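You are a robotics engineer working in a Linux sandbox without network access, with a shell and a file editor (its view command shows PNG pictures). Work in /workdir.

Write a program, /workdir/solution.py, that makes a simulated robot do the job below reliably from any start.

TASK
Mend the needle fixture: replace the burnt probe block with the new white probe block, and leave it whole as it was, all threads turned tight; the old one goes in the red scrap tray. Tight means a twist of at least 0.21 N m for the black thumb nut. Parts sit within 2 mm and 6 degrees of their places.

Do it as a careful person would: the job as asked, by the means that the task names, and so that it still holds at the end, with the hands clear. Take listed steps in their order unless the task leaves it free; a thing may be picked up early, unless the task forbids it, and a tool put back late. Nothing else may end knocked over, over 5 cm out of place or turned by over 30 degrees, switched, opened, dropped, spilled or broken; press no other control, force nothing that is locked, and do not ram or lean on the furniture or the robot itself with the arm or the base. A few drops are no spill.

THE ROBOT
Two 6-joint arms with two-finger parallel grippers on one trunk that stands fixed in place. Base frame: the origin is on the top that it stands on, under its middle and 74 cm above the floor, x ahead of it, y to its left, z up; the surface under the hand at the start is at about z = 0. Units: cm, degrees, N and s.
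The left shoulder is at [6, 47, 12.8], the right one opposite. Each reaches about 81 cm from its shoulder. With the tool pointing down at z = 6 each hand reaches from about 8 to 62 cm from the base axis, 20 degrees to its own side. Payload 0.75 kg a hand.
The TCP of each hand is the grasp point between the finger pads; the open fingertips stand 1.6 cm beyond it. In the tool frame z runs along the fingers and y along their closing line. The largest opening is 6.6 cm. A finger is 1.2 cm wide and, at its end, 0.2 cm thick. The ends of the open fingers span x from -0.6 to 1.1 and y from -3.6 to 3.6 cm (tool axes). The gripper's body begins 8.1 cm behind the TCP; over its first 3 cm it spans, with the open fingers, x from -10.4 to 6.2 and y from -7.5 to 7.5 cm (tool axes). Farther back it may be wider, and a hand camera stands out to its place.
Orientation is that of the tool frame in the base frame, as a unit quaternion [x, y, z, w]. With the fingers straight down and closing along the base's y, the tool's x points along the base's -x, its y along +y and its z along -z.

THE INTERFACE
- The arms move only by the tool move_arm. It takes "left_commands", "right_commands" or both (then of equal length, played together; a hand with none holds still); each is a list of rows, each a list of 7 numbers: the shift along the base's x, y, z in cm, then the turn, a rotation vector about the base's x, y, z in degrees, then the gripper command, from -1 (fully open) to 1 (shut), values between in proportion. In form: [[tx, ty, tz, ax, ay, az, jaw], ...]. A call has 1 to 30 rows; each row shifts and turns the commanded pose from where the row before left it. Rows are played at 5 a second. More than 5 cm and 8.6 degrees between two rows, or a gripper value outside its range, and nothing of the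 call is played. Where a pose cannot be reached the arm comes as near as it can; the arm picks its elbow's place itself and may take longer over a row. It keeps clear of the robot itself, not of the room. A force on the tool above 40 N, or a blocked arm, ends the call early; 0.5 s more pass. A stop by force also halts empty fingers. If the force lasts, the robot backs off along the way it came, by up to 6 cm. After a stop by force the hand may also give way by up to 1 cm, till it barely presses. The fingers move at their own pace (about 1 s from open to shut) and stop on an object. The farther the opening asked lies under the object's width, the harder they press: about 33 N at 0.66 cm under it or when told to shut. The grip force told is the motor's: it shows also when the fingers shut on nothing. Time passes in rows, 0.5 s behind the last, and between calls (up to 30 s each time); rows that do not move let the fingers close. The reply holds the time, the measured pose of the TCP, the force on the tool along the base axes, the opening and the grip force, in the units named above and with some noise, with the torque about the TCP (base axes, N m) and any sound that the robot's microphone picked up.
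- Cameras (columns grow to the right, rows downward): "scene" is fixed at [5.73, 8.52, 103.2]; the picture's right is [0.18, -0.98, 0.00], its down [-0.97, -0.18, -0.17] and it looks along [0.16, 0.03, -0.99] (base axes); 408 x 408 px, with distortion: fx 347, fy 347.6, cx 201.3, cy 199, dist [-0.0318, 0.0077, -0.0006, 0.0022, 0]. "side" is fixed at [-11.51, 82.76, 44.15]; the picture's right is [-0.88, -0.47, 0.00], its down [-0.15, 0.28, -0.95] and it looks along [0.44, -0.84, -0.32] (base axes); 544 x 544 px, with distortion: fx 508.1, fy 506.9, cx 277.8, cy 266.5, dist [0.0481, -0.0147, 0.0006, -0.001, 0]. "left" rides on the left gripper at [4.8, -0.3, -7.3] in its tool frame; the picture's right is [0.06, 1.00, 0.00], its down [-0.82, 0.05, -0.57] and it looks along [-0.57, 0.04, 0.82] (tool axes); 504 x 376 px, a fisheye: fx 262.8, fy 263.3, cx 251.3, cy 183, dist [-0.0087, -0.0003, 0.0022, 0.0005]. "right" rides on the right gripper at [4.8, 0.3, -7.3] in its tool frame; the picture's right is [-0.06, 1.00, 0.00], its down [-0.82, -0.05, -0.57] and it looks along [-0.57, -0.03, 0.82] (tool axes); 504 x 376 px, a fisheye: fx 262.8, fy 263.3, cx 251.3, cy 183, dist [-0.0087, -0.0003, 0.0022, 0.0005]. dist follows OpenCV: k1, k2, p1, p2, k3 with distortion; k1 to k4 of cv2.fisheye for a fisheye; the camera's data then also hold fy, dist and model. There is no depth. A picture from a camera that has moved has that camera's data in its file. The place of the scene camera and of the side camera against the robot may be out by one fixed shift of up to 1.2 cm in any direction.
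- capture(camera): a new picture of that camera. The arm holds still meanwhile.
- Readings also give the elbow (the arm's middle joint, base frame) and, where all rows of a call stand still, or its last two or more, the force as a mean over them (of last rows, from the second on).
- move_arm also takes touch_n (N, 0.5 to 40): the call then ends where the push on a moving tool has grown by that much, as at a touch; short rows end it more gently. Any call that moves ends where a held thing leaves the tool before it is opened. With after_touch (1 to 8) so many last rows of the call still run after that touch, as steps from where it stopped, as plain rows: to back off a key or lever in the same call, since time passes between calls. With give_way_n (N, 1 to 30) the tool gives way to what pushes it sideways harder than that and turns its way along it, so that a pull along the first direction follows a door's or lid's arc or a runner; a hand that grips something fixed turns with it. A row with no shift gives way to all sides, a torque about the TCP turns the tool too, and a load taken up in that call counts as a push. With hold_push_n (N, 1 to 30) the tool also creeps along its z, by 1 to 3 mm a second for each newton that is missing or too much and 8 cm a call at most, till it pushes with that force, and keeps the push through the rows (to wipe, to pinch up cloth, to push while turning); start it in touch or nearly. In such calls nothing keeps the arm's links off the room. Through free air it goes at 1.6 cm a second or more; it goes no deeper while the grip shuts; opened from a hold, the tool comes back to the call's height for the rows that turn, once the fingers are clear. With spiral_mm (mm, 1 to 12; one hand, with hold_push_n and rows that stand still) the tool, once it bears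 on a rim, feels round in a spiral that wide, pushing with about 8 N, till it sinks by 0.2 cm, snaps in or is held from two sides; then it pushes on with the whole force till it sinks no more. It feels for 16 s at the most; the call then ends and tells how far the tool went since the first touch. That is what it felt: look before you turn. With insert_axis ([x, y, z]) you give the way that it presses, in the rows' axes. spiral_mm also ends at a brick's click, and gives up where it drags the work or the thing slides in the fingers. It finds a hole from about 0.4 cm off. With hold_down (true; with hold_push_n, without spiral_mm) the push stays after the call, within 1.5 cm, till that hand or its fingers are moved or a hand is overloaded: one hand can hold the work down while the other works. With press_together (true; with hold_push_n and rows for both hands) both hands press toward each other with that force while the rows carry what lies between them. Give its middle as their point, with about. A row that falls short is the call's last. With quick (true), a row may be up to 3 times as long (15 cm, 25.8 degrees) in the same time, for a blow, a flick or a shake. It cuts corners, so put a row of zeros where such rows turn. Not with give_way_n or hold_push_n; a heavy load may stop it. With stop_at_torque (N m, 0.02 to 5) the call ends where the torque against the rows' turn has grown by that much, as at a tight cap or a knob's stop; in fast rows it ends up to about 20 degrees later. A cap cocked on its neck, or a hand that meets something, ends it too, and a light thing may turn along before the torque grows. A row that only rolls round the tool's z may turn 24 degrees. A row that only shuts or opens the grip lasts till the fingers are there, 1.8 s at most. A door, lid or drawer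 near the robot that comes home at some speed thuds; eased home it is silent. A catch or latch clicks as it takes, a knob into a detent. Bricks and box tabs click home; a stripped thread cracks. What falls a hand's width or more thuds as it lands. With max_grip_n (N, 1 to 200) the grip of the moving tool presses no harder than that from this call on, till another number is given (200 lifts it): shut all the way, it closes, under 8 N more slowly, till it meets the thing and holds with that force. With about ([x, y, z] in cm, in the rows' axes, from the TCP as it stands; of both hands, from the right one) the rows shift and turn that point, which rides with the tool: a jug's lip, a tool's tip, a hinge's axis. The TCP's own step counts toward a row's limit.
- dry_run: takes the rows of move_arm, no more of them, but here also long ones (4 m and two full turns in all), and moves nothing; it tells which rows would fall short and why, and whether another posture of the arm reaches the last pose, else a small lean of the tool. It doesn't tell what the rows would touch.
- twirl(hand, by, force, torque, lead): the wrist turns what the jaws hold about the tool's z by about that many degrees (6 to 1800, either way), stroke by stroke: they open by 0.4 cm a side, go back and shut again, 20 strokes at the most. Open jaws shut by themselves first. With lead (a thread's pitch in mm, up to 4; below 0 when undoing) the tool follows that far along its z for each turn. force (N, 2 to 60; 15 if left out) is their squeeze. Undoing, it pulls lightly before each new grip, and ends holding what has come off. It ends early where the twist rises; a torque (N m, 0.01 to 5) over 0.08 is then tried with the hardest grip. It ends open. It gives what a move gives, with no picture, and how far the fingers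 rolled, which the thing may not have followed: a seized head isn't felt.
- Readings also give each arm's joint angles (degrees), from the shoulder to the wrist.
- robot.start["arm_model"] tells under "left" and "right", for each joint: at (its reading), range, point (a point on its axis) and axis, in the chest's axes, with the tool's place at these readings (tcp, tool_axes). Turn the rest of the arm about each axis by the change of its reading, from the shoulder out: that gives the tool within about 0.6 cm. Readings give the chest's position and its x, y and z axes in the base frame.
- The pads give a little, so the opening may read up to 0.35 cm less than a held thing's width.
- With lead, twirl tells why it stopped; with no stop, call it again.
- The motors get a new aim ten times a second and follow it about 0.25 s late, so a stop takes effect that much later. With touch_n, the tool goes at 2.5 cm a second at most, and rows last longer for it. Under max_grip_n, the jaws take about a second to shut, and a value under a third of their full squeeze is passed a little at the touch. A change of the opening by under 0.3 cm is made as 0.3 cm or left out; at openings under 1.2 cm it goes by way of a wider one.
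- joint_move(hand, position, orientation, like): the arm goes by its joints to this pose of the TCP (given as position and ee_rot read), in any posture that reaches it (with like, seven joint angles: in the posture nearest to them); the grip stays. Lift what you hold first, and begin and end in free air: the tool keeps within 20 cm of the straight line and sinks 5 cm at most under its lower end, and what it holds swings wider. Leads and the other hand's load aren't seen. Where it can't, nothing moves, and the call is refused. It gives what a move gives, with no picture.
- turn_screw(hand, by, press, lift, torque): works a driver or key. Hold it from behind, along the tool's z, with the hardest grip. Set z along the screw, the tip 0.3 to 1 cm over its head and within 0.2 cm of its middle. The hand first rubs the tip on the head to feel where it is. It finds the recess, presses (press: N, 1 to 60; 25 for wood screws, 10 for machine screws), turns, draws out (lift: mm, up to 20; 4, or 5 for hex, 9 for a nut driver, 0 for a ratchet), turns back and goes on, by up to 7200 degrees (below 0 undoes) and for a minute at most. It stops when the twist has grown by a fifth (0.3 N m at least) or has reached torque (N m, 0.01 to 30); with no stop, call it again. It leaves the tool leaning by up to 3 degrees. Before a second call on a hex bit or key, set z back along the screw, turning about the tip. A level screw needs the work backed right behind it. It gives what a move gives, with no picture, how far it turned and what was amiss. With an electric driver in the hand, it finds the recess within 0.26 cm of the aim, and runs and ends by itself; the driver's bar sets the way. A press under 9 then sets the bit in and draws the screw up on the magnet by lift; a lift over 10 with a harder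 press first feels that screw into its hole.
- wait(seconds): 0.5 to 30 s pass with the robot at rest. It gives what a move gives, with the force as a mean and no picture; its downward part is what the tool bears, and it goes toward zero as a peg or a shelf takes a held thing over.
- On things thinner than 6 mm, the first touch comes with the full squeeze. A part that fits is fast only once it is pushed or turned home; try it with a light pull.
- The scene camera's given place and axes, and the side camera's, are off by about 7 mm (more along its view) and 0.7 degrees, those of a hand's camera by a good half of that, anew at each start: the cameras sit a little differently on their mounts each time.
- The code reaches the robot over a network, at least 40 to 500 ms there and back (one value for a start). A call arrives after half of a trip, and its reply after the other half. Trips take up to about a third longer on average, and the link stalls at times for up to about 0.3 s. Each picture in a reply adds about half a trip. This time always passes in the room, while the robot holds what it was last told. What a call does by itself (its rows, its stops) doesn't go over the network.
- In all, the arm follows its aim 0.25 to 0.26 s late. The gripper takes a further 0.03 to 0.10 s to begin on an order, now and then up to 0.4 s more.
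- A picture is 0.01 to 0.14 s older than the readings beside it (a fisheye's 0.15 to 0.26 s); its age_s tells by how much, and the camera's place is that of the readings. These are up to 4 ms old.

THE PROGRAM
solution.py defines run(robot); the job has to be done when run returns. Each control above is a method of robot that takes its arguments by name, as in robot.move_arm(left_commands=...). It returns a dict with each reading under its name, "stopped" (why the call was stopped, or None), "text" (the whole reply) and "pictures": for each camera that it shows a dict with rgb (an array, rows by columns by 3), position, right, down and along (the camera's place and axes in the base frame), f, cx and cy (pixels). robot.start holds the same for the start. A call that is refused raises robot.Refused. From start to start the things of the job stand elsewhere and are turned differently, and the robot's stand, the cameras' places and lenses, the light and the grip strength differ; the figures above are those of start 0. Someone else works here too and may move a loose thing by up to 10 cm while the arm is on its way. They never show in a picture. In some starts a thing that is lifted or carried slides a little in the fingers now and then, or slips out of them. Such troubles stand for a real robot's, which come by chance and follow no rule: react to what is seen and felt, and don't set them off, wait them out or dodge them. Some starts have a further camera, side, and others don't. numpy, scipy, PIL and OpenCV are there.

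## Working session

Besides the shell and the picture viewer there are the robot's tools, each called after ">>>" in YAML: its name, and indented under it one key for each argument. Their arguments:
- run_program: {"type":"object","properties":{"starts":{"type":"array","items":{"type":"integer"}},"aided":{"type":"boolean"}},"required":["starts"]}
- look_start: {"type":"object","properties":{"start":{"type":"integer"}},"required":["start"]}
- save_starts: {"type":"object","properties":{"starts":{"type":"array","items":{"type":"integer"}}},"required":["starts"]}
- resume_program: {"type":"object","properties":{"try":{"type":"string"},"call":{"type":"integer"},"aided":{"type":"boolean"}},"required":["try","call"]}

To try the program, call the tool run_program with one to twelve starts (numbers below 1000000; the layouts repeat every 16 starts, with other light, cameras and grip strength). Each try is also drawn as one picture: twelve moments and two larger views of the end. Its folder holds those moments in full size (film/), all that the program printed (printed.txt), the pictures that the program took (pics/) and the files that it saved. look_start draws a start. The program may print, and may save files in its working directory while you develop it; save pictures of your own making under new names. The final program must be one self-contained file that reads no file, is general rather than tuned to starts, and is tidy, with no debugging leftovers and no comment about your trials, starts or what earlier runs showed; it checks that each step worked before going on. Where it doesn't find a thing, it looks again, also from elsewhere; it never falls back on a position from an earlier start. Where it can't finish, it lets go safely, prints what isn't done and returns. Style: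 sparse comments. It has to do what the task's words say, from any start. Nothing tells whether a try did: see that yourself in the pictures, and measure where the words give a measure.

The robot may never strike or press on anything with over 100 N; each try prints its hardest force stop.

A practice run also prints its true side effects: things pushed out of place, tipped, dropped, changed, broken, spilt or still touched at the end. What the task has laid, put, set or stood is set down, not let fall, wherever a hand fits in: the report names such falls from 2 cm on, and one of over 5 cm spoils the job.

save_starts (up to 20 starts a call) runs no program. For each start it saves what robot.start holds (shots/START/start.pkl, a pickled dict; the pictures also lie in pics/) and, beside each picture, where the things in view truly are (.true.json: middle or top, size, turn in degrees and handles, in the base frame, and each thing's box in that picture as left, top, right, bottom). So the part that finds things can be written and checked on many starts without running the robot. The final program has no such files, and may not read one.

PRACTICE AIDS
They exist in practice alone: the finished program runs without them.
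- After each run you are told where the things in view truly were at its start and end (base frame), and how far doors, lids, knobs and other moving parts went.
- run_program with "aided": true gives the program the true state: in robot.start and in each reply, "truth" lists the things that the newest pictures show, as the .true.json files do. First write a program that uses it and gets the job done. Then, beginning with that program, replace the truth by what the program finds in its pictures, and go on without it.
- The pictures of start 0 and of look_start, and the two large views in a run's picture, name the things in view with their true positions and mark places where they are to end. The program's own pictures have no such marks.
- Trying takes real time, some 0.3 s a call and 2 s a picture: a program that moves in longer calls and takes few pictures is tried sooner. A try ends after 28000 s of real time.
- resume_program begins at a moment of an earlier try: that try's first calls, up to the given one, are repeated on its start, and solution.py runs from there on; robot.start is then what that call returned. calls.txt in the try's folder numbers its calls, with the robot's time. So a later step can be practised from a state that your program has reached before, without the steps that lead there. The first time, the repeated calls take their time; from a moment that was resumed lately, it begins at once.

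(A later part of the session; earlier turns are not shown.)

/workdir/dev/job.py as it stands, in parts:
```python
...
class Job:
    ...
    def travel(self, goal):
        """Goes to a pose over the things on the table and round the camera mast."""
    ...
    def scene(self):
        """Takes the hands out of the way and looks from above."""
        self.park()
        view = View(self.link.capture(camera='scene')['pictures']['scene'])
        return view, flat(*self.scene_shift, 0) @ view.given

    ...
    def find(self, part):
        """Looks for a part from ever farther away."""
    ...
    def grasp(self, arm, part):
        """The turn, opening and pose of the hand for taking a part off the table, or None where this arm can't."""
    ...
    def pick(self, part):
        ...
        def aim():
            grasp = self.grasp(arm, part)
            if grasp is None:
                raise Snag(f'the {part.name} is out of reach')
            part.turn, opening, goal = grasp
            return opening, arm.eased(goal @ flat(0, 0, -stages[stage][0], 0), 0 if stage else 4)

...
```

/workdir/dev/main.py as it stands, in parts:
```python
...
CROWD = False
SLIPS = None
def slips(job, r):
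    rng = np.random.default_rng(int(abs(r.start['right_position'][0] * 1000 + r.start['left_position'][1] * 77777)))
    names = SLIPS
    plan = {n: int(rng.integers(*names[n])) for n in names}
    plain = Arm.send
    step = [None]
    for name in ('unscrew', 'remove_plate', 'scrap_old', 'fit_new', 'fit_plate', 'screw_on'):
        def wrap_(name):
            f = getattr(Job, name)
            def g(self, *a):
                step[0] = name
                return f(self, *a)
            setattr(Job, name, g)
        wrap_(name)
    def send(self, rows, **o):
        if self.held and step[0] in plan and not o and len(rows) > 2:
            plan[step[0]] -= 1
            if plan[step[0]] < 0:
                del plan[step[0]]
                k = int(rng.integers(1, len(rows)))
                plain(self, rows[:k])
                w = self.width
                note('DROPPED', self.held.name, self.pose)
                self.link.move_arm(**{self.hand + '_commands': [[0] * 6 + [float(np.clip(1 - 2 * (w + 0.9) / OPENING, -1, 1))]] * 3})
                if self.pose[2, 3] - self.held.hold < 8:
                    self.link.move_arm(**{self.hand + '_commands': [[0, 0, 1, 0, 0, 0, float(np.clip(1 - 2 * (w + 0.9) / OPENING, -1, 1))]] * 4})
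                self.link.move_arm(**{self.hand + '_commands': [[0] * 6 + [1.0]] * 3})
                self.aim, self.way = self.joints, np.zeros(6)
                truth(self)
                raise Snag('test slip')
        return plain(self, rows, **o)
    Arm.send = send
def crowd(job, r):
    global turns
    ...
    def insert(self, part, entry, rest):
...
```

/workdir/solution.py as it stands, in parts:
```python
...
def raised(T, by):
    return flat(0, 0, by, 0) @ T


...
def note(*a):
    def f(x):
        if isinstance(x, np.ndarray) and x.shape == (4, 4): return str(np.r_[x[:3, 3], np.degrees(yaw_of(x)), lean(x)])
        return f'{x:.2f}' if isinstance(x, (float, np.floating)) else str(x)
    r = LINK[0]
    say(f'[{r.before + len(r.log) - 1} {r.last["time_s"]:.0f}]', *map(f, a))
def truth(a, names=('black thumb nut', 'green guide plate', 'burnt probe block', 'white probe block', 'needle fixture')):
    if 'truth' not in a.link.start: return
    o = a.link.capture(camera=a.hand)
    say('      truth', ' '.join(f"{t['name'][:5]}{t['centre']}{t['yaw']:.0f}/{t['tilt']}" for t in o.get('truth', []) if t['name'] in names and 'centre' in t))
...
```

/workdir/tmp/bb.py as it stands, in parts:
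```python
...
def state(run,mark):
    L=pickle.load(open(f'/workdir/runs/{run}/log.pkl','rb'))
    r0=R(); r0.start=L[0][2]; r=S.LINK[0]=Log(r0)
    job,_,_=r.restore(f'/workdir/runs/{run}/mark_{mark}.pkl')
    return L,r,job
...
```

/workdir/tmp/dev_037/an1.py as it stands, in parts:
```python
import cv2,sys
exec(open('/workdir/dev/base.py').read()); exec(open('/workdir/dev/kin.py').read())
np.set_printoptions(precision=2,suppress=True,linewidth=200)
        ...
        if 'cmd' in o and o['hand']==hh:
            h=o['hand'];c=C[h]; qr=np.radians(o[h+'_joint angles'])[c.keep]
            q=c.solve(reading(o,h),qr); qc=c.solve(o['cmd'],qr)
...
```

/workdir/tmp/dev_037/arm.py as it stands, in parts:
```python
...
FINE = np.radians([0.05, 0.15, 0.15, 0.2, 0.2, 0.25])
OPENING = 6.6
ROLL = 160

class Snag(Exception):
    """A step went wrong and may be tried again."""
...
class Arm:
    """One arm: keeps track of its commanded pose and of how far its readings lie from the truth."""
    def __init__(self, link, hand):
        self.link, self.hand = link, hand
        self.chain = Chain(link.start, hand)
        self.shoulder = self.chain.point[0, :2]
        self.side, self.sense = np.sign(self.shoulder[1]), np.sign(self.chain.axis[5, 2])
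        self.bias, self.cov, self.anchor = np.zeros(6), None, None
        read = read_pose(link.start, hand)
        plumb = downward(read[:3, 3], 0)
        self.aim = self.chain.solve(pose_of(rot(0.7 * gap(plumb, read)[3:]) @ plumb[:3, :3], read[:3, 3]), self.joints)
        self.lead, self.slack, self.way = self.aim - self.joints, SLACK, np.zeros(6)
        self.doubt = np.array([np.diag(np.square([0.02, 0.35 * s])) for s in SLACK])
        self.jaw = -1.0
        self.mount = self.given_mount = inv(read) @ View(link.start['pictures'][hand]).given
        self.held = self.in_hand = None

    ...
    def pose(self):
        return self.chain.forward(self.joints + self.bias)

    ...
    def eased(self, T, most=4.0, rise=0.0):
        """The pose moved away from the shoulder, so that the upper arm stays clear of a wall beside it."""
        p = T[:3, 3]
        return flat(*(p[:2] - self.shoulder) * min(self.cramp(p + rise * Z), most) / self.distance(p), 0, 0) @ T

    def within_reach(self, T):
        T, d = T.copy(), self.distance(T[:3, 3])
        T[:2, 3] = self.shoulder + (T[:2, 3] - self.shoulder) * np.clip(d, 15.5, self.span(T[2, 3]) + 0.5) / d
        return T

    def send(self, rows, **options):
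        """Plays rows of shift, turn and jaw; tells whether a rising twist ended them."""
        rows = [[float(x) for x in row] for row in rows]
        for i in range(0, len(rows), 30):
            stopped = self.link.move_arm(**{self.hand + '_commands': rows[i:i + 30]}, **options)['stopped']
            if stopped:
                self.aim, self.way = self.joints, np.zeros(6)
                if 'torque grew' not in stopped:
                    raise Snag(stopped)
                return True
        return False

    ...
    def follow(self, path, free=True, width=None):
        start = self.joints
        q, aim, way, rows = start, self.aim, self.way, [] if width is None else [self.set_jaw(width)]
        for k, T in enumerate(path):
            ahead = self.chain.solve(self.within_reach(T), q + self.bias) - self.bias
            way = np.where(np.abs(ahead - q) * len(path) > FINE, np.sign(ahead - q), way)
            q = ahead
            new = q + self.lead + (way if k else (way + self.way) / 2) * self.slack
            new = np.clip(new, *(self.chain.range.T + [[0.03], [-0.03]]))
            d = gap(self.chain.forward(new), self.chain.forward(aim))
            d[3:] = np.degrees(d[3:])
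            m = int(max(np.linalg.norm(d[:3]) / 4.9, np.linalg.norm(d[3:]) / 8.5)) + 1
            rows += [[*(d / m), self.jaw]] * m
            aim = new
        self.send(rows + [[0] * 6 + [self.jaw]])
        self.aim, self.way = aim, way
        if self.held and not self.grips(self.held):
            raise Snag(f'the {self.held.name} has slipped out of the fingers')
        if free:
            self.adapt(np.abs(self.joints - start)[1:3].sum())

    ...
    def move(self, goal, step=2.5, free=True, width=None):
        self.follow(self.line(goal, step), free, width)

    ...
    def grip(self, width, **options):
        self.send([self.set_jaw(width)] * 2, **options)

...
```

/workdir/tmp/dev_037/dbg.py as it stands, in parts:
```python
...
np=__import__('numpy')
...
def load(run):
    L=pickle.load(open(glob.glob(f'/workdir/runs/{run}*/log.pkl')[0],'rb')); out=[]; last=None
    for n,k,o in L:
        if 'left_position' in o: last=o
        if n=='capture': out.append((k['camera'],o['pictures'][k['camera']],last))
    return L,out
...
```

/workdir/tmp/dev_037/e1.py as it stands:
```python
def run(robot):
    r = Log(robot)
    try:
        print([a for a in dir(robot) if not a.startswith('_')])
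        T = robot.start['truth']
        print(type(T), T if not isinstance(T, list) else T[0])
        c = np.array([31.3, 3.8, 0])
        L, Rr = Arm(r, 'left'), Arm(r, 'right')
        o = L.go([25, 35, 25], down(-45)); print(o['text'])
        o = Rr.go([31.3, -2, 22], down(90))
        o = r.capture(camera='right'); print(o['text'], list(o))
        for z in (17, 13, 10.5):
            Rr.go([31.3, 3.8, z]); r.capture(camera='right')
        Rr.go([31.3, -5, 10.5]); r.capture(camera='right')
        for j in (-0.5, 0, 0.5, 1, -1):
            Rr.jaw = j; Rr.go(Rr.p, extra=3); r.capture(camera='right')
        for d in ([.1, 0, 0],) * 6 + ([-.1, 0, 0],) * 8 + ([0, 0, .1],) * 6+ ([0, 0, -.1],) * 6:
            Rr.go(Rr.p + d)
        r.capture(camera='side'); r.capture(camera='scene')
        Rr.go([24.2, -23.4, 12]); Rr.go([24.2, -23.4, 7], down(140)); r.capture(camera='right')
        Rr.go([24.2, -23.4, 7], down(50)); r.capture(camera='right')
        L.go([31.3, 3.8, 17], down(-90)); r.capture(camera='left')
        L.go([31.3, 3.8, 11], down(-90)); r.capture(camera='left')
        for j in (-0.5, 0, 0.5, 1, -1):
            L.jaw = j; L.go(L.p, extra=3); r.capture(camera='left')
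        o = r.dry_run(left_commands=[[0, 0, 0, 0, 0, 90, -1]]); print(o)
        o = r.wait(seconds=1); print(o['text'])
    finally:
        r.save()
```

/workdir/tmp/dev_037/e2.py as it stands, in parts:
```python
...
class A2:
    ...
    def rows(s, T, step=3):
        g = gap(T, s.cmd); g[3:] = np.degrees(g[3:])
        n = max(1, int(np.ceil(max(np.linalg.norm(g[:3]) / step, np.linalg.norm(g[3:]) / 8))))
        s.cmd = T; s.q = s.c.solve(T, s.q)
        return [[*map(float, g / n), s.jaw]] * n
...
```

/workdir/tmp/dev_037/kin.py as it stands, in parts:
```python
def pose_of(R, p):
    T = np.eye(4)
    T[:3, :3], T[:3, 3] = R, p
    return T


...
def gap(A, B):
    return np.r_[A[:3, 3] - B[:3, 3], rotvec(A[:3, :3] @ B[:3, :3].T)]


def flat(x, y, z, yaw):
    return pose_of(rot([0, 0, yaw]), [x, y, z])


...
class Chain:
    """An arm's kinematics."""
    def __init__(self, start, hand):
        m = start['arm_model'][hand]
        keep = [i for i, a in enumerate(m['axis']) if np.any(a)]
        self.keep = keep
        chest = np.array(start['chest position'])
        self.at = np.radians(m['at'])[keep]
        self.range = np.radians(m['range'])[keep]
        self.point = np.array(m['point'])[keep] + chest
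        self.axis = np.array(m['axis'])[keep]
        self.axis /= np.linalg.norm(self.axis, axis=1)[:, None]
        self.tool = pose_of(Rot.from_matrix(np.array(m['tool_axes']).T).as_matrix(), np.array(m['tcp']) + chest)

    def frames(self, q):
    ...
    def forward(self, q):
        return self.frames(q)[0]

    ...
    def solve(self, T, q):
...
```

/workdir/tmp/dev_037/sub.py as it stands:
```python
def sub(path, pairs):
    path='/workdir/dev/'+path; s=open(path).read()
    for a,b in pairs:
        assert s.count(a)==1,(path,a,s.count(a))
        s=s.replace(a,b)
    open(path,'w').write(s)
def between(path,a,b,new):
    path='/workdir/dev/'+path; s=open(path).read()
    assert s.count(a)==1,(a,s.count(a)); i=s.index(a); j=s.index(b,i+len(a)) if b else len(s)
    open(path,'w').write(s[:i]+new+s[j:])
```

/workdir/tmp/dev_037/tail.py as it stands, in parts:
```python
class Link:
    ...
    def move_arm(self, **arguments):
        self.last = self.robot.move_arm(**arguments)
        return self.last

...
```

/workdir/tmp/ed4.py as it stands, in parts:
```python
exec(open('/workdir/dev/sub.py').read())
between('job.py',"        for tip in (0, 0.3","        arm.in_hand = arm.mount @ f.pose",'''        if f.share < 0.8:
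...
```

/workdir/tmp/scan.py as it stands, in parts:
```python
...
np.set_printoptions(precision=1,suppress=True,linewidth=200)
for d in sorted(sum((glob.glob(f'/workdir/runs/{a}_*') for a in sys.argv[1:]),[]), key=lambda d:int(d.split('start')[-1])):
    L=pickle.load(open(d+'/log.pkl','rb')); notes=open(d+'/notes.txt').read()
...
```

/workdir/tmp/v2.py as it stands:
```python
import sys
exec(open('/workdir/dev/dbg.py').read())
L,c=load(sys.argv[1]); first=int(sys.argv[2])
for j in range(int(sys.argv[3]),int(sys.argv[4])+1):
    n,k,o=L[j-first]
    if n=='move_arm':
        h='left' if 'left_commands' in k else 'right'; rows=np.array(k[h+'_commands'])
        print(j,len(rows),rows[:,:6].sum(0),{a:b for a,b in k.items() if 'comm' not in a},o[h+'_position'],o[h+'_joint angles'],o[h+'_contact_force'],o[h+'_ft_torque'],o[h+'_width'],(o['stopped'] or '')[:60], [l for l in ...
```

```bash
cd /workdir && cat > tmp/reach.py <<'E'
import pickle,sys,glob,numpy as np,os,re,cv2
from scipy.spatial.transform import Rotation as Rot
exec(open('/workdir/dev/kin.py').read())
np.set_printoptions(precision=2,suppress=True,linewidth=200)
for d in sorted(sum((glob.glob(f'/workdir/runs/{a}_*') for a in sys.argv[1:]),[])):
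    if not os.path.exists(d+'/log.pkl'): continue
    L=pickle.load(open(d+'/log.pkl','rb'))
    if 'arm_model' not in L[0][2]: continue
    C={h:Chain(L[0][2],h) for h in('left','right')}
    ev=[]; best=(999,); other=set()
    for i,(n,k,o) in enumerate(L):
        if n!='move_arm': continue
        h='left' if 'left_commands' in k else 'right'
        for l in o['text'].split('\n'):
            if 'out of reach' in l: ev.append((i,l[l.find('('):][:70]))
            elif not re.match(r'(time_s|left_|right_|chest|left joints|right joints|$)',l): other.add(re.sub(r'[-\d.]+','#',l)[:80])
        q=o[h+'_joint angles']
        if q[3]<best[0]:
            c=C[h]; T=pose_of(Rot.from_quat(o[h+'_ee_rot']).as_matrix(),o[h+'_position'])
            qq=c.solve(T,np.radians(q)[c.keep]); P=c.frames(qq)[1]; P2=c.frames(np.radians(q)[c.keep])[1]
            best=(q[3],i,round(np.degrees(qq[2]),1),round(np.linalg.norm(P[4]-P[1]),2),round(np.linalg.norm(P2[4]-P2[1]),2))
    if ev or best[0]<40: print(os.path.basename(d),[float(x) for x in best],len(ev),ev[:2])
    ALL=globals().setdefault('ALL',set()); ALL|=other
print(ALL)
E
python3 tmp/reach.py 025 026 028 029 030 031 032 033 034 035 036 037 038 2>&1 | cut -c1-900
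```

```text
025_start82 [39.9, 4.0, 39.9, 58.71, 58.7] 0 []
025_start83 [28.0, 4.0, 28.0, 59.95, 59.95] 0 []
025_start84 [29.4, 4.0, 29.9, 59.78, 59.82] 0 []
025_start85 [29.9, 4.0, 29.9, 59.79, 59.78] 0 []
025_start86 [28.6, 4.0, 28.4, 59.91, 59.89] 0 []
025_start87 [34.2, 4.0, 33.8, 59.41, 59.37] 0 []
025_start88 [28.5, 6.0, 28.6, 59.89, 59.9] 0 []
025_start89 [29.9, 4.0, 29.8, 59.8, 59.79] 0 []
025_start90 [30.2, 4.0, 30.5, 59.73, 59.76] 0 []
025_start91 [28.1, 6.0, 27.9, 59.95, 59.93] 0 []
025_start92 [16.7, 409.0, 16.9, 60.52, 60.53] 1 [(409, '(row 17: the arm is stretched; short by 0.2 cm and 7.0 degrees)')]
025_start94 [27.5, 4.0, 27.9, 59.95, 59.98] 0 []
028_start100 [29.1, 4.0, 28.7, 59.88, 59.85] 0 []
028_start104 [26.7, 4.0, 27.2, 60.0, 60.04] 0 []
030_start112 [29.2, 4.0, 28.9, 59.87, 59.84] 0 []
030_start113 [30.0, 4.0, 29.2, 59.84, 59.78] 0 []
030_start114 [37.5, 4.0, 37.6, 58.99, 59.0] 0 []
030_start115 [30.4, 4.0, 30.1, 59.77, 59.75] 0 []
030_start116 [22.3, 4.0, 22.2, 60.31, 60.31] 0 []
030_start118 [29.9, 4.0, 29.8, 59.79, 59.78] 0 []
030_start120 [29.8, 6.0, 29.4, 59.83, 59.79] 0 []
030_start121 [28.7, 4.0, 28.8, 59.88, 59.89] 0 []
030_start122 [30.9, 4.0, 30.9, 59.7, 59.7] 0 []
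030_start123 [28.0, 4.0, 28.0, 59.93, 59.93] 0 []
031_start124 [26.6, 196.0, 26.6, 60.04, 60.04] 0 []
031_start125 [30.2, 4.0, 30.5, 59.73, 59.76] 0 []
031_start126 [25.9, 4.0, 26.3, 60.06, 60.09] 0 []
031_start127 [26.3, 4.0, 26.5, 60.05, 60.06] 0 []
031_start128 [28.0, 4.0, 28.3, 59.92, 59.95] 0 []
031_start129 [31.3, 4.0, 31.2, 59.67, 59.66] 0 []
031_start131 [28.7, 4.0, 29.3, 59.83, 59.88] 0 []
031_start132 [29.5, 4.0, 29.8, 59.8, 59.83] 0 []
031_start134 [28.2, 4.0, 28.4, 59.91, 59.93] 0 []
031_start135 [30.6, 4.0, 30.4, 59.75, 59.72] 0 []
032_start0 [26.0, 4.0, 25.9, 60.09, 60.08] 0 []
032_start1 [28.1, 4.0, 27.8, 59.95, 59.93] 0 []
032_start2 [36.7, 4.0, 36.8, 59.07, 59.09] 0 []
032_start3 [30.6, 4.0, 30.5, 59.73, 59.73] 0 []
032_start6 [29.2, 4.0, 29.2, 59.85, 59.84] 0 []
033_start131 [27.5, 4.0, 27.5, 59.98, 59.98] 0 []
033_start136 [27.9, 6.0, 28.3, 59.92, 59.95] 0 []
033_start137 [28.9, 4.0, 29.1, 59.85, 59.87] 0 []
033_start138 [29.0, 4.0, 29.4, 59.82, 59.86] 0 []
033_start139 [27.4, 6.0, 27.7, 59.97, 59.99] 0 []
033_start140 [28.4, 189.0, 28.6, 59.9, 59.92] 0 []
033_start141 [31.4, 4.0, 31.5, 59.64, 59.66] 0 []
033_start142 [29.5, 4.0, 29.4, 59.83, 59.82] 0 []
033_start143 [36.8, 4.0, 37.0, 59.07, 59.09] 0 []
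033_start144 [28.2, 4.0, 28.2, 59.91, 59.91] 0 []
033_start145 [30.5, 4.0, 30.5, 59.74, 59.73] 0 []
034_start147 [28.1, 4.0, 27.8, 59.96, 59.94] 0 []
034_start148 [28.9, 4.0, 28.9, 59.87, 59.87] 0 []
034_start149 [31.7, 213.0, 31.8, 59.61, 59.62] 0 []
034_start150 [29.6, 4.0, 29.8, 59.8, 59.81] 0 []
034_start151 [31.3, 4.0, 31.6, 59.64, 59.67] 0 []
034_start152 [27.7, 6.0, 28.3, 59.91, 59.96] 0 []
034_start153 [28.3, 4.0, 28.5, 59.9, 59.91] 0 []
034_start154 [25.4, 4.0, 25.4, 60.13, 60.13] 0 []
034_start155 [24.9, 4.0, 24.8, 60.16, 60.15] 0 []
034_start156 [28.6, 182.0, 28.9, 59.87, 59.89] 0 []
034_start157 [30.1, 4.0, 30.1, 59.77, 59.77] 0 []
034_start158 [26.4, 4.0, 26.0, 60.09, 60.06] 0 []
037_start159 [32.7, 4.0, 32.5, 59.54, 59.52] 0 []
037_start160 [28.7, 4.0, 28.5, 59.9, 59.89] 0 []
037_start161 [27.9, 4.0, 28.0, 59.95, 59.96] 0 []
037_start163 [29.5, 4.0, 29.6, 59.81, 59.82] 0 []
037_start164 [28.6, 4.0, 28.7, 59.88, 59.89] 0 []
037_start166 [28.9, 4.0, 29.1, 59.85, 59.87] 0 []
037_start167 [29.0, 4.0, 29.0, 59.86, 59.86] 0 []
037_start168 [28.5, 4.0, 28.1, 59.93, 59.9] 0 []
037_start169 [31.4, 4.0, 31.6, 59.63, 59.65] 0 []
037_start170 [29.8, 4.0, 30.0, 59.77, 59.79] 0 []
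038_start162 [39.9, 235.0, 40.0, 58.69, 58.71] 0 []
038_start171 [28.7, 6.0, 28.4, 59.91, 59.89] 0 []
038_start172 [11.7, 328.0, 12.7, 60.58, 60.58] 47 [(226, '(row 1: the arm is stretched; short by 1.2 cm and 0.0 degrees)'), (228, '(row 1: the arm is stretched; short by 0.2 cm and 4.0 degrees)')]
038_start173 [30.7, 4.0, 30.9, 59.7, 59.72] 0 []
038_start174 [29.0, 4.0, 28.8, 59.88, 59.86] 0 []
038_start175 [38.5, 4.0, 38.1, 58.93, 58.87] 0 []
{'stopped in row # (right hand): the held thing left the tool; the commanded pose ', 'stops so far: #, the hardest at # N', 'stopped in row # (right hand): the torque grew by the amount asked; the commande', 'the left forearm leant on something, up to # N', 'stopped in row # (left hand): the held thing left the tool; the commanded pose i', 'stopped in row # (left hand): the force on the tool passed its limit at # N (the', 'stopped in row # (left hand): the torque grew by the amount asked; the commanded'}
```

```bash
cd /workdir && cat tmp/bb.py | head -40; sed -n 1,32p runs/038_start172/notes.txt | cut -c1-150; grep -n "learn" runs/038_start172/notes.txt | tail -4
```

```text
import sys,glob; sys.path.insert(0,'/workdir')
from solution import *
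import solution as S
class R:
    Refused=Exception
def state(run,mark):
    L=pickle.load(open(f'/workdir/runs/{run}/log.pkl','rb'))
    r0=R(); r0.start=L[0][2]; r=S.LINK[0]=Log(r0)
    job,_,_=r.restore(f'/workdir/runs/{run}/mark_{mark}.pkl')
    return L,r,job
def sight_at(L,r,job,c):
    n,k,o=L[c]; r.last=[x[2] for x in L[:c] if 'left_position' in x[2]][-1]
    arm=job.arms[k['camera']=='right']; r.r.capture=lambda camera:o
    return Sight(arm),o
if __name__=='__main__':
    L,r,job=state('031_start131',5)
    for c in (207,211,215,220,226,230,234,238):
        s,o=sight_at(L,r,job,c)
        print(c,s.arm.hand,[(T[:2,3],round(float(sc),2)) for T,sc in search(s.view,s.eye,BURNT_PATTERN,np.array([18,2]),14,s.mask,6)])
    s,o=sight_at(L,r,job,220)
    c,seen,P=chart(s.view,s.eye,(22,0.75),2.5,2.7,s.mask)
    for k in range(3): print((c[::2,::2,k]*10).round().astype(int))
[0 0] ===== find the fixture and the tray
[0 0] calibrate 194 1.00
[1 3] calibrate 189 0.97
[5 16] learn [-0.24 -0.46  0.13  1.74 -0.94  0.02]
[5 16] see 627 0.95 [ 37.46  11.21   0.   -75.38   0.08] [0.02 0.02 0.02]
[7 20] learn [-0.02  0.06 -0.04  0.04 -0.    0.02]
[7 20] see 660 0.96 [ 37.48  11.17   0.02 -75.46   0.02] [0.01 0.01 0.02]
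[10 28] learn [-0.19 -0.11  0.04  0.42 -0.72  0.  ]
[10 28] see 484 0.99 [ 37.66  10.85   0.   -79.98   0.02] [0.01 0.01 0.02]
[12 32] learn [ 0.03 -0.07 -0.01  0.03 -0.06 -0.06]
[12 32] see 403 0.92 [ 37.64  10.89   0.01 -80.09   0.03] [0.02 0.02 0.02]
[12 32] survey [ 37.89  10.98   0.   -78.66   0.  ] [19.89 12.48  0.   60.    0.  ] [25.75 -6.    0.    0.    0.  ] [ 0.89 -0.52  0.  ]
MARK 1 call 12
[12 32] ===== find the white block
MARK 2 call 12
[12 32] ===== undo a nut
[15 40] learn [-0.2   0.12  0.01  0.05  0.04  0.1 ]
[15 40] see 363 0.93 [ 38.02  10.9   -0.   -79.29   0.05] [0.01 0.01 0.02]
[17 42] learn [-0.13  0.05  0.01  0.06 -0.01  0.16]
[17 42] see 347 0.90 [ 37.99  10.93  -0.   -79.56   0.04] [0.01 0.01 0.02]
[18 42] learn [-0.1   0.04 -0.01  0.04 -0.02  0.14]
[18 42] see 353 0.92 [ 37.98  10.93   0.01 -79.68   0.03] [0.01 0.01 0.02]
[18 42] seated 60 0.88 [-0.    0.    0.01  0.   -0.    0.  ]
[20 46] centre [-0.    0.04  0.07 -0.28 -0.34 -0.06] [0.14 0.88 0.28 0.13 0.15 0.19]
[21 50] turned False [0.9 0.4 4.4] -0.02 2.89 158.79
[24 56] learn [-0.   -0.01  0.    0.05 -0.01  0.  ]
[24 56] see 124 1.00 [ 38.    10.98   0.   -79.32   0.04] [0.02 0.02 0.03]
[24 56] seated 60 0.88 [ 0.01  0.02  0.13  0.   -0.    0.  ]
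[26 59] centre [ 0.1   0.02  0.02 -0.   -0.17  0.08] [0.15 0.93 0.33 0.12 0.14 0.18]
[27 63] turned False [ 2.4 -2.8 -4.4] 0.01 2.83 158.89
[30 69] learn [ 0.   -0.01 -0.02  0.05  0.    0.  ]
[30 69] see 130 1.00 [ 37.98  10.93   0.02 -79.54   0.04] [0.02 0.02 0.03]
143:[171 329] learn [-0.01  0.    0.02 -0.13  0.23  0.09]
163:[196 368] learn [ 0.05  0.03  0.01 -0.17  0.29  0.  ]
165:[198 370] learn [-0.04 -0.01  0.   -0.15  0.22  0.06]
167:[200 372] learn [-0.02  0.01  0.01 -0.09  0.17  0.03]
```

```bash
cd /workdir && python3 - <<'E'
import sys; sys.path.insert(0,'tmp')
from bb import *
L,r,job=state('038_start172',6)
arm=job.arm
r.last=L[223][2]
print('bias',np.degrees(arm.bias),'lead',np.degrees(arm.lead),'slack',np.degrees(arm.slack),'aim',np.degrees(arm.aim),'q',np.degrees(arm.joints))
print(arm.pose[:3,3], job.new.pose[:3,3])
sent=[]
arm.send=lambda rows,**o: sent.append(np.array(rows))
f=arm.follow
def follow(path,*a,**k):
    q=arm.joints
    for T in path:
        s=arm.chain.solve(arm.within_reach(T), q+arm.bias); q=s-arm.bias
        print(T[:3,3], arm.within_reach(T)[:3,3], np.degrees(s), gap(arm.chain.forward(s),arm.within_reach(T))[:3], arm.chain.forward(q)[:3,3])
    f(path,False)
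arm.follow=follow
turn,op,goal=job.grasp(arm,job.new)
job.travel(arm.eased(goal@flat(0,0,-9.2,0),4))
print(sent[0][:,:6].cumsum(0))
E
```

```text
bias [ 0.05  0.22 -0.38 -0.82  0.1   0.54] lead [ 0.7   2.62 -0.07 -1.25 -0.71  1.62] slack [0.14 1.14 0.4  0.14 0.13 0.19] aim [ 68.85   9.16 110.13  -0.61  60.72 -50.47] q [ 68.02   7.67 110.27   0.79  61.52 -52.29]
[19.71 12.89  7.74] [25.75 -6.    0.  ]
[20.37 10.8   8.27] [20.37 10.8   8.27] [ 68.31  11.16 104.19  -0.02  64.1  -58.21] [-0.  0.  0.] [20.11 10.87  8.24]
[21.04  8.71  8.8 ] [21.04  8.71  8.8 ] [ 68.51  14.53  98.18  -0.01  66.78 -64.7 ] [-0.  0. -0.] [20.77  8.78  8.78]
[21.71  6.63  9.33] [21.71  6.63  9.33] [ 68.7   18.05  91.8   -0.01  69.69 -71.2 ] [-0.  0. -0.] [21.44  6.68  9.31]
[22.38  4.54  9.86] [22.38  4.54  9.86] [ 68.87  21.76  84.95  -0.    72.88 -77.72] [-0.  0. -0.] [22.11  4.58  9.85]
[23.05  2.45 10.39] [23.05  2.45 10.39] [ 69.02  25.76  77.5   -0.    76.4  -84.26] [-0.  0. -0.] [22.78  2.49 10.38]
[23.71  0.36 10.91] [23.71  0.36 10.91] [ 69.17  30.15  69.2   -0.01  80.39 -90.8 ] [-0.  0. -0.] [23.45  0.39 10.91]
[24.38 -1.73 11.44] [24.38 -1.73 11.44] [ 69.3   35.15  59.6   -0.01  85.05 -97.36] [-0.  0. -0.] [24.12 -1.72 11.45]
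[25.05 -3.82 11.97] [25.05 -3.82 11.97] [  69.43   41.28   47.73   -0.03   90.89 -103.93] [-0.  0. -0.] [24.79 -3.82 11.99]
[25.72 -5.91 12.5 ] [25.72 -5.91 12.5 ] [  69.54   50.5    29.55   -0.04   99.93 -110.5 ] [-0.  0. -0.] [25.48 -5.93 12.53]
[[  0.64  -2.12  -0.14   1.01   0.46  -6.88]
 [  1.24  -4.13  -0.52   2.11   1.08 -13.73]
 [  1.9   -6.25  -0.13   2.12   1.35 -20.39]
 [  2.55  -8.37   0.26   2.14   1.63 -27.04]
 [  3.2  -10.49   0.66   2.17   1.92 -33.69]
 [  3.85 -12.61   1.05   2.21   2.22 -40.34]
 [  4.5  -14.74   1.44   2.25   2.53 -46.98]
 [  5.15 -16.86   1.84   2.3    2.84 -53.6 ]
 [  5.79 -18.98   2.23   2.35   3.18 -60.19]
 [  5.79 -18.98   2.23   2.35   3.18 -60.19]]
```

```bash
cd /workdir && python3 - <<'E'
import pickle,glob,os,json,numpy as np
L=pickle.load(open('runs/038_start172/log.pkl','rb'))
print(list(L[226][2].keys()))
for d in sorted(glob.glob('runs/0[23]*')):
    if not os.path.exists(d+'/log.pkl'): continue
    L=pickle.load(open(d+'/log.pkl','rb'))
    ev=[(i,l) for i,(n,k,o) in enumerate(L) if n=='move_arm' for l in o['text'].split('\n') if 'leant' in l]
    if ev: print(d,len(ev),ev[:2])
S=np.array([[6,47],[6,-47]])
out=[]
for s in range(16):
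    st=json.load(open(glob.glob(f'shots/{s}/pics/*scene.true.json')[0]))
    things=st if isinstance(st,list) else st.get('things',st)
    n=[np.linalg.norm(S-np.array(t.get('centre',t.get('middle'))[:2]),axis=1).min().round(1) for t in things if t['name'] in('black thumb nut','green guide plate')]
    out.append([float(x) for x in n])
print(out)
E
python3 tmp/v2.py 025_start92 0 402 414 | cut -c1-200
```

```text
['stopped', 'text', 'time_s', 'left_position', 'left_ee_rot', 'left_contact_force', 'left_ft_torque', 'left_width', 'left_gripper_force', 'left_joint angles', 'left_elbow', 'left hand out of reach, approached as far as the arm can', 'right_position', 'right_ee_rot', 'right_contact_force', 'right_ft_torque', 'right_width', 'right_gripper_force', 'right_joint angles', 'right_elbow', "left joints allow a turn about the tool's z of", 'chest position', 'chest axes', 'truth', 'pictures']
runs/021_start14 1 [(218, 'the right upper arm leant on something, up to 30 N')]
runs/022_start62 1 [(219, 'the right upper arm leant on something, up to 32 N')]
runs/023_start78 2 [(240, 'the right upper arm leant on something, up to 30 N'), (243, 'the right upper arm leant on something, up to 17 N')]
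runs/024_start94 1 [(354, 'the left wrist leant on something, up to 17 N')]
runs/038_start172 2 [(283, 'the left forearm leant on something, up to 5 N'), (288, 'the left forearm leant on something, up to 5 N')]
[[34.3, 28.0, 41.4], [48.1, 42.6, 53.9], [50.1, 42.7, 49.0], [46.0, 39.5, 51.2], [49.6, 42.9, 51.7], [53.3, 46.8, 47.9], [37.0, 30.7, 44.3], [53.8, 46.3, 51.2], [43.3, 39.0, 48.9], [38.0, 29.2, 46.8], [47.0, 40.8, 54.0], [36.8, 36.1, 39.5], [48.1, 40.8, 55.8], [44.3, 42.9, 47.3], [38.8, 37.7, 41.8], [52.2, 50.2, 44.7]]
402 3 [ 0.    0.    0.    0.07 -0.04 -5.  ] {'max_grip_n': 200} [39.69, 2.24, 8.04] [53.1, 45.5, 0.0, 47.5, -0.3, 85.5, -118.0] [3.7, -5.4, 0.3] [0.22, -0.03, 0.28] 2.51  []
403 3 [ 0.    0.    0.    0.07 -0.04 -5.  ] {'max_grip_n': 200} [39.67, 2.18, 8.02] [53.1, 45.5, 0.0, 47.5, -0.1, 85.5, -122.9] [2.8, -7.0, -0.2] [0.13, -0.01, 0.28] 2.47  []
404 3 [ 0.    0.    0.    0.07 -0.04 -5.  ] {'max_grip_n': 200} [39.61, 2.11, 8.03] [53.1, 45.5, 0.0, 47.5, 0.2, 85.5, -127.8] [-0.4, -3.1, -0.2] [0.02, -0.08, 0.31] 2.41  []
406 2 [0. 0. 0. 0. 0. 0.] {} [39.62, 2.23, 8.03] [53.0, 45.5, 0.0, 47.4, 0.1, 85.7, -129.1] [1.1, -1.5, -0.4] [-0.05, -0.04, 0.03] 4.01  []
407 6 [ 0.09 -0.21  3.78  0.    0.26 -0.38] {} [39.71, 2.1, 12.31] [53.0, 46.2, 0.0, 38.1, 0.2, 94.1, -129.3] [-6.8, 7.0, -1.6] [-0.06, -0.11, -0.01] 4.01  []
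408 2 [0. 0. 0. 0. 0. 0.] {} [39.73, 2.09, 12.33] [53.0, 46.2, 0.0, 38.0, 0.2, 94.2, -129.3] [-5.6, 6.6, -1.7] [-0.08, -0.08, -0.01] 4.01  []
409 30 [ -0.41  -0.01   3.63  -2.28  -3.64 214.8 ] {} [39.53, 2.12, 12.84] [54.4, 56.8, 0.0, 16.7, -3.5, 109.7, -18.1] [-3.1, 4.3, -0.2] [-0.06, -0.07, 0.02] 4.01  []
410 11 [-0.34 -0.04  0.21 -1.75  0.5  73.79] {} [39.16, 2.04, 11.04] [53.1, 57.6, 0.0, 18.8, 1.5, 108.8, 55.7] [4.1, -5.6, -0.2] [0.04, 0.05, -0.01] 4.01  []
412 18 [-1.4   1.16 -1.32 -3.26 -2.34 13.85] {} [37.95, 3.34, 9.99] [52.9, 40.9, 0.0, 52.2, 2.5, 87.0, 69.3] [4.3, -4.7, 0.6] [0.0, 0.06, 0.01] 4.01  []
```

```bash
cd /workdir/dev && python3 - <<'E'
exec(open('/workdir/dev/sub.py').read())
sub('arm.py',[("""        self.jaw = -1.0
""","""        self.jaw, self.least_bend = -1.0, np.radians(29)
"""),
("""            stopped = self.link.move_arm(**{self.hand + '_commands': rows[i:i + 30]}, **options)['stopped']
            if stopped:
                self.aim, self.way = self.joints, np.zeros(6)
                if 'torque grew' not in stopped:
                    raise Snag(stopped)
                return True
""","""            reply = self.link.move_arm(**{self.hand + '_commands': rows[i:i + 30]}, **options)
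            if reply['stopped']:
                self.aim, self.way = self.joints, np.zeros(6)
                if 'torque grew' not in reply['stopped']:
                    raise Snag(reply['stopped'])
                return True
            if 'out of reach' in reply['text']:
                self.aim, self.way = self.joints + self.lead, np.zeros(6)
                self.least_bend += np.radians(3)
                raise Snag(f'the {self.hand} arm fell short')
"""),
("""            new = np.clip(new, *(self.chain.range.T + [[0.03], [-0.03]]))
""","""            new += max(self.least_bend - new[2], 0) * DRAW_IN
            new = np.clip(new, *(self.chain.range.T + [[0.03], [-0.03]]))
"""),
("""OPENING = 6.6
""","""# bends the elbow and keeps the hand's pitch
DRAW_IN = np.array([0, -0.5, 1, 0, -0.5, 0])
OPENING = 6.6
""")])
s=open('main.py').read()
i=s.index("    def send(self, rows, **o):"); j=s.index("    Arm.send = send\n")+len("    Arm.send = send\n")
s=s[:i]+"""    def follow(self, path, *a, **o):
        if self.held and step[0] in plan:
            plan[step[0]] -= 1
            if plan[step[0]] < 0:
                del plan[step[0]]
                plain(self, path[:int(rng.integers(1, len(path) + 1))])
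                held, self.held = self.held, None
                note('DROPPED', held.name, self.pose)
                self.grip(self.width + 0.9)
                if self.pose[2, 3] - held.hold < 8: self.move(raised(self.pose, 4))
                self.grip(0)
                self.held = held
                truth(self)
                raise Snag('test slip')
        return plain(self, path, *a, **o)
    Arm.follow = follow
"""+s[j:]
s=s.replace("plain = Arm.send","plain = Arm.follow")
open('main.py','w').write(s)
E
cd /workdir && sed -n 55,75p runs/038_start172/notes.txt | cut -c1-200; ./mk.sh && sed -i "s/^SLIPS = None/SLIPS = {'unscrew': (0, 5), 'scrap_old': (0, 8), 'fit_new': (0, 7), 'screw_on': (0, 6)}/" solution.py
```

```text
[57 125] turned False [ 2.  -1.3  2.7] -0.05 2.87 158.88
[60 131] learn [ 0.   -0.01  0.01  0.08  0.03 -0.  ]
[60 131] see 135 0.99 [ 38.    10.99  -0.   -79.32   0.08] [0.02 0.02 0.03]
[60 131] seated 65 0.96 [ 0.01  0.02  0.75  0.   -0.    0.  ]
[62 134] centre [-0.11  0.09  0.04  0.23  0.15 -0.14] [0.14 1.01 0.32 0.12 0.08 0.18]
[63 138] turned False [-0.4  0.3  0. ] -0.02 2.82 159.05
[64 140] lift [ 0.08  0.03  0.88  0.19  0.29 -0.13] [ 0.   0.1 -2.8]
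[65 141] lift [ 0.08 -0.02  1.77  0.13  0.18  0.05] [ 0.2  1.2 -3.7]
[66 141] held 52 1.00 [-0.04  0.    0.06  0.   -0.   -0.  ]
[66 141] spot thumb nut 1.51 [ 35.    32.     0.   102.69   0.  ]
[68 145] held 53 1.00 [-0.06  0.    0.09  0.   -0.   -0.  ]
[69 147] SNAG stopped in row 3 (left hand): the held thing left the tool; the commanded pose is now the measured one
      truth needl[38.0, 10.9, 3.5]-80/0 white[25.2, -6.4, 2.1]119/0 green[37.7, 10.8, 4.3]-80/0 black[35.4, 31.0, 1.1]-44/38 black[39.2, 2.1, 6.4]-80/0 burnt[37.7, 10.8, 3.9]-80/0
[74 157] small thumb nut 68 1.00 [ 34.94  30.96  -0.34 102.13   0.11]
MARK 3 call 74
[74 157] ===== undo a nut
[77 164] learn [ 0.   -0.02 -0.04  0.08  0.01  0.  ]
[77 164] see 164 0.92 [ 37.89  10.86   0.01 -79.56   0.07] [0.02 0.02 0.03]
[79 166] learn [ 0.   -0.   -0.02  0.06  0.01  0.02]
[79 166] see 146 0.92 [ 37.9   10.87   0.01 -79.58   0.06] [0.02 0.02 0.03]
[80 166] learn [-0.    0.01 -0.02  0.06  0.01  0.04]
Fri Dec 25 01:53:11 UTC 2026
```

>>> run_program:
  starts: [172,176,177,178,179,180]
  aided: true

```text
start 172: the program ran to its end; ended at 1340 s after 772 calls; force stops 0; side effects: none; picture: runs/039_start172/film.png
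truly, at the start (base frame, cm): needle fixture middle [38.0, 10.9, 3.5], turned -80.0 degrees; blue probe block middle [36.8, 15.7, 3.9], turned -80.0 degrees; white probe block middle [25.2, -6.4, 2.1], turned 119.0 degrees; yellow probe block middle [38.5, 5.9, 3.9], turned -80.0 degrees; green guide plate middle [37.7, 10.8, 4.3], turned -80.0 degrees; black thumb nut middle [36.2, 19.5, 6.4], turned -80.0 degrees; black thumb nut middle [39.2, 2.1, 6.4], turned -80.0 degrees; burnt probe block middle [37.7, 10.8, 3.9], turned -80.0 degrees; red scrap tray top [19.5, 12.5, 0.4], turned 60.0 degrees; fixture leaflet middle [60.1, -2.8, 13.3], turned -85.0 degrees; red scrap tray middle [19.5, 12.5, 1.4], turned 60.0 degrees
truly, at the end (base frame, cm): needle fixture middle [38.0, 9.9, 3.5], turned -83.0 degrees; blue probe block middle [37.1, 14.8, 3.9], turned -83.0 degrees; white probe block middle [37.3, 9.8, 3.9], turned 97.0 degrees; yellow probe block middle [38.2, 4.9, 3.9], turned -83.0 degrees; green guide plate middle [3.9, 20.0, 1.3], turned -83.0 degrees; black thumb nut middle [34.8, 30.9, 0.8], turned -163.0 degrees; black thumb nut middle [24.9, 28.8, 0.8], turned -111.0 degrees; burnt probe block middle [19.7, 12.6, 2.5], turned -121.0 degrees; red scrap tray top [19.5, 12.4, 0.4], turned 60.0 degrees; red scrap tray middle [19.5, 12.4, 1.4], turned 60.0 degrees; needle bin middle [63.5, 57.0, 3.0], turned -90.0 degrees
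test slip
stopped in row 8 (left hand): the held thing left the tool; the commanded pose is now the measured one
stopped in row 6 (left hand): the held thing left the tool; the commanded pose is now the measured one
test slip
the burnt block has shifted in the fingers
test slip
the fingers missed the white block
the guide plate does not go onto its seat
the guide plate does not go onto its seat
the guide plate does not go onto its seat
the guide plate does not go onto its seat
the guide plate does not go onto its seat
the guide plate does not go onto its seat
NOT DONE put the plate back

start 176: the program ran to its end; ended at 805 s after 485 calls; force stops 0; side effects: none; picture: runs/039_start176/film.png
truly, at the start (base frame, cm): needle fixture middle [28.0, 20.5, 3.5], turned -90.0 degrees; blue probe block middle [27.7, 25.5, 3.9], turned -90.0 degrees; white probe block middle [20.7, 0.4, 2.1], turned -17.0 degrees; yellow probe block middle [27.7, 15.5, 3.9], turned -90.0 degrees; green guide plate middle [27.7, 20.5, 4.3], turned -90.0 degrees; black thumb nut middle [27.7, 29.3, 6.4], turned -90.0 degrees; black thumb nut middle [27.7, 11.7, 6.4], turned -90.0 degrees; burnt probe block middle [27.7, 20.5, 3.9], turned -90.0 degrees; red scrap tray top [21.9, -22.4, 0.4], turned -136.0 degrees; red scrap tray middle [21.9, -22.4, 1.4], turned -136.0 degrees; fixture leaflet middle [51.0, 3.0, 13.3], turned -94.0 degrees
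truly, at the end (base frame, cm): needle fixture middle [27.8, 20.5, 3.5], turned -89.0 degrees; blue probe block middle [27.4, 25.5, 3.9], turned -89.0 degrees; white probe block middle [27.5, 20.6, 3.9], turned -89.0 degrees; yellow probe block middle [27.5, 15.5, 3.9], turned -89.0 degrees; green guide plate middle [27.4, 20.4, 4.3], turned -89.0 degrees; black thumb nut middle [27.4, 29.3, 6.4], turned -130.0 degrees; black thumb nut middle [27.6, 11.7, 6.4], turned -84.0 degrees; burnt probe block middle [22.0, -22.5, 2.5], turned -136.0 degrees; red scrap tray top [21.9, -22.4, 0.4], turned -136.0 degrees; red scrap tray middle [21.9, -22.4, 1.4], turned -136.0 degrees; needle bin middle [58.5, 57.0, 3.0], turned -90.0 degrees
test slip
test slip
test slip
test slip
nut tightened to 0.38 N m as read
nut tightened to 0.39 N m as read
ALL DONE

start 177: the program ran to its end; ended at 759 s after 433 calls; force stops 0; side effects: none; picture: runs/039_start177/film.png
truly, at the start (base frame, cm): needle fixture middle [35.0, 8.2, 3.5], turned -101.0 degrees; blue probe block middle [35.5, 13.2, 3.9], turned -101.0 degrees; white probe block middle [13.5, -23.6, 2.1], turned -180.0 degrees; yellow probe block middle [33.7, 3.4, 3.9], turned -101.0 degrees; green guide plate middle [34.6, 8.3, 4.3], turned -101.0 degrees; black thumb nut middle [36.2, 16.9, 6.4], turned -101.0 degrees; black thumb nut middle [33.0, -0.4, 6.4], turned -101.0 degrees; burnt probe block middle [34.6, 8.3, 3.9], turned -101.0 degrees; red scrap tray top [17.7, -8.1, 0.4], turned -162.0 degrees; red scrap tray middle [17.7, -8.1, 1.4], turned -162.0 degrees; fixture leaflet middle [59.4, -4.6, 13.3], turned -90.0 degrees
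truly, at the end (base frame, cm): needle fixture middle [35.0, 8.2, 3.5], turned -101.0 degrees; blue probe block middle [35.5, 13.2, 3.9], turned -101.0 degrees; white probe block middle [34.6, 8.3, 3.9], turned 79.0 degrees; yellow probe block middle [33.7, 3.4, 3.9], turned -101.0 degrees; green guide plate middle [34.6, 8.4, 4.3], turned -100.0 degrees; black thumb nut middle [36.5, 15.3, 7.1], turned -5.0 degrees; black thumb nut middle [30.9, -13.0, 0.8], turned -127.0 degrees; burnt probe block middle [17.3, -8.1, 2.5], turned -76.0 degrees; red scrap tray top [17.7, -8.1, 0.4], turned -162.0 degrees; needle bin middle [63.5, 52.0, 3.0], turned -90.0 degrees; red scrap tray middle [17.7, -8.1, 1.4], turned -162.0 degrees
test slip
test slip
test slip
test slip
the left arm fell short
the left arm fell short
the left arm fell short
the left arm fell short
the left arm fell short
NOT DONE tighten a nut

start 178: the program ran to its end; ended at 696 s after 432 calls; force stops 0; side effects: none; picture: runs/039_start178/film.png
truly, at the start (base frame, cm): needle fixture middle [31.6, 3.8, 3.5], turned -90.0 degrees; blue probe block middle [31.3, 8.8, 3.9], turned -90.0 degrees; white probe block middle [24.2, -23.4, 2.1], turned 140.0 degrees; yellow probe block middle [31.3, -1.2, 3.9], turned -90.0 degrees; green guide plate middle [31.3, 3.8, 4.3], turned -90.0 degrees; black thumb nut middle [31.3, 12.6, 6.4], turned -90.0 degrees; black thumb nut middle [31.3, -5.0, 6.4], turned -90.0 degrees; burnt probe block middle [31.3, 3.8, 3.9], turned -90.0 degrees; red scrap tray top [13.7, -6.3, 0.4], turned -112.0 degrees; fixture leaflet middle [55.7, -12.8, 13.3], turned -106.0 degrees; red scrap tray middle [13.7, -6.3, 1.4], turned -112.0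 degrees
truly, at the end (base frame, cm): needle fixture middle [31.5, 3.7, 3.5], turned -91.0 degrees; blue probe block middle [31.2, 8.7, 3.9], turned -91.0 degrees; white probe block middle [31.2, 3.7, 3.9], turned 89.0 degrees; yellow probe block middle [31.1, -1.3, 3.9], turned -91.0 degrees; green guide plate middle [31.2, 3.7, 4.3], turned -91.0 degrees; black thumb nut middle [31.1, 12.0, 7.3], turned 120.0 degrees; black thumb nut middle [25.0, -18.9, 0.8], turned -90.0 degrees; burnt probe block middle [13.5, -6.3, 2.5], turned -22.0 degrees; red scrap tray top [13.7, -6.3, 0.4], turned -112.0 degrees; red scrap tray middle [13.7, -6.3, 1.4], turned -112.0 degrees; needle bin middle [63.5, 42.0, 3.0], turned -90.0 degrees
test slip
test slip
the burnt block has shifted in the fingers
test slip
test slip
the right arm fell short
the right arm fell short
the right arm fell short
the right arm fell short
the right arm fell short
NOT DONE tighten a nut
the right arm fell short
the right arm fell short
the right arm fell short
the right arm fell short
the right arm fell short
the right arm fell short

start 179: the program ran to its end; ended at 292 s after 165 calls; force stops 0; side effects: none; picture: runs/039_start179/film.png
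truly, at the start (base frame, cm): needle fixture middle [30.1, 7.6, 3.5], turned -97.0 degrees; blue probe block middle [30.3, 12.6, 3.9], turned -97.0 degrees; white probe block middle [17.9, -17.5, 2.1], turned -36.0 degrees; yellow probe block middle [29.1, 2.6, 3.9], turned -97.0 degrees; green guide plate middle [29.7, 7.6, 4.3], turned -97.0 degrees; black thumb nut middle [30.8, 16.3, 6.4], turned -97.0 degrees; black thumb nut middle [28.7, -1.1, 6.4], turned -97.0 degrees; burnt probe block middle [29.7, 7.6, 3.9], turned -97.0 degrees; red scrap tray top [3.0, -12.2, 0.4], turned -2.0 degrees; fixture leaflet middle [51.0, 1.0, 13.3], turned -97.0 degrees; red scrap tray middle [3.0, -12.2, 1.4], turned -2.0 degrees
truly, at the end (base frame, cm): needle fixture middle [31.3, 3.4, 3.5], turned -106.0 degrees; blue probe block middle [32.3, 8.4, 3.9], turned -106.0 degrees; white probe block middle [16.8, -7.5, 2.1], turned -51.0 degrees; yellow probe block middle [29.6, -1.3, 3.9], turned -106.0 degrees; green guide plate middle [31.0, 3.5, 4.3], turned -106.0 degrees; black thumb nut middle [33.4, 12.0, 7.2], turned -71.0 degrees; black thumb nut middle [28.5, -5.0, 6.4], turned -106.0 degrees; burnt probe block middle [30.9, 3.6, 3.9], turned -106.0 degrees; red scrap tray top [3.0, -12.2, 0.4], turned -2.0 degrees; needle bin middle [58.5, 47.0, 3.0], turned -90.0 degrees; red scrap tray middle [3.0, -12.2, 1.4], turned -2.0 degrees
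test slip
stopped in row 8 (left hand): the held thing left the tool; the commanded pose is now the measured one
stopped in row 7 (left hand): the held thing left the tool; the commanded pose is now the measured one
stopped in row 7 (left hand): the held thing left the tool; the commanded pose is now the measured one
stopped in row 7 (left hand): the held thing left the tool; the commanded pose is now the measured one
stopped in row 7 (left hand): the held thing left the tool; the commanded pose is now the measured one
NOT DONE undo a nut

start 180: the program ran to its end; ended at 937 s after 584 calls; force stops 0; side effects: none; picture: runs/039_start180/film.png
truly, at the start (base frame, cm): needle fixture middle [33.9, 5.7, 3.5], turned -92.0 degrees; blue probe block middle [33.8, 10.7, 3.9], turned -92.0 degrees; white probe block middle [26.6, -15.9, 2.1], turned -54.0 degrees; yellow probe block middle [33.4, 0.8, 3.9], turned -92.0 degrees; green guide plate middle [33.6, 5.8, 4.3], turned -92.0 degrees; black thumb nut middle [34.0, 14.5, 6.4], turned -92.0 degrees; black thumb nut middle [33.2, -3.0, 6.4], turned -92.0 degrees; burnt probe block middle [33.6, 5.8, 3.9], turned -92.0 degrees; red scrap tray top [19.1, -2.9, 0.4], turned 69.0 degrees; fixture leaflet middle [53.8, 6.8, 13.3], turned -88.0 degrees; red scrap tray middle [19.1, -2.9, 1.4], turned 69.0 degrees
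truly, at the end (base frame, cm): needle fixture middle [35.1, 2.7, 3.5], turned -98.0 degrees; blue probe block middle [35.4, 7.7, 3.9], turned -98.0 degrees; white probe block middle [34.8, 2.8, 3.9], turned 82.0 degrees; yellow probe block middle [34.1, -2.2, 3.9], turned -98.0 degrees; green guide plate middle [34.8, 2.8, 4.3], turned -98.0 degrees; black thumb nut middle [36.0, 11.4, 6.4], turned -105.0 degrees; black thumb nut middle [33.6, -6.0, 6.4], turned 52.0 degrees; burnt probe block middle [19.5, -2.7, 2.5], turned -111.0 degrees; red scrap tray top [19.1, -3.0, 0.4], turned 69.0 degrees; needle bin middle [63.5, 47.0, 3.0], turned -90.0 degrees; red scrap tray middle [19.1, -3.0, 1.4], turned 69.0 degrees
test slip
stopped in row 7 (left hand): the held thing left the tool; the commanded pose is now the measured one
stopped in row 7 (left hand): the held thing left the tool; the commanded pose is now the measured one
stopped in row 9 (left hand): the held thing left the tool; the commanded pose is now the measured one
stopped in row 7 (left hand): the held thing left the tool; the commanded pose is now the measured one
test slip
test slip
test slip
nut tightened to 0.41 N m as read
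nut tightened to 0.37 N m as read
ALL DONE
```

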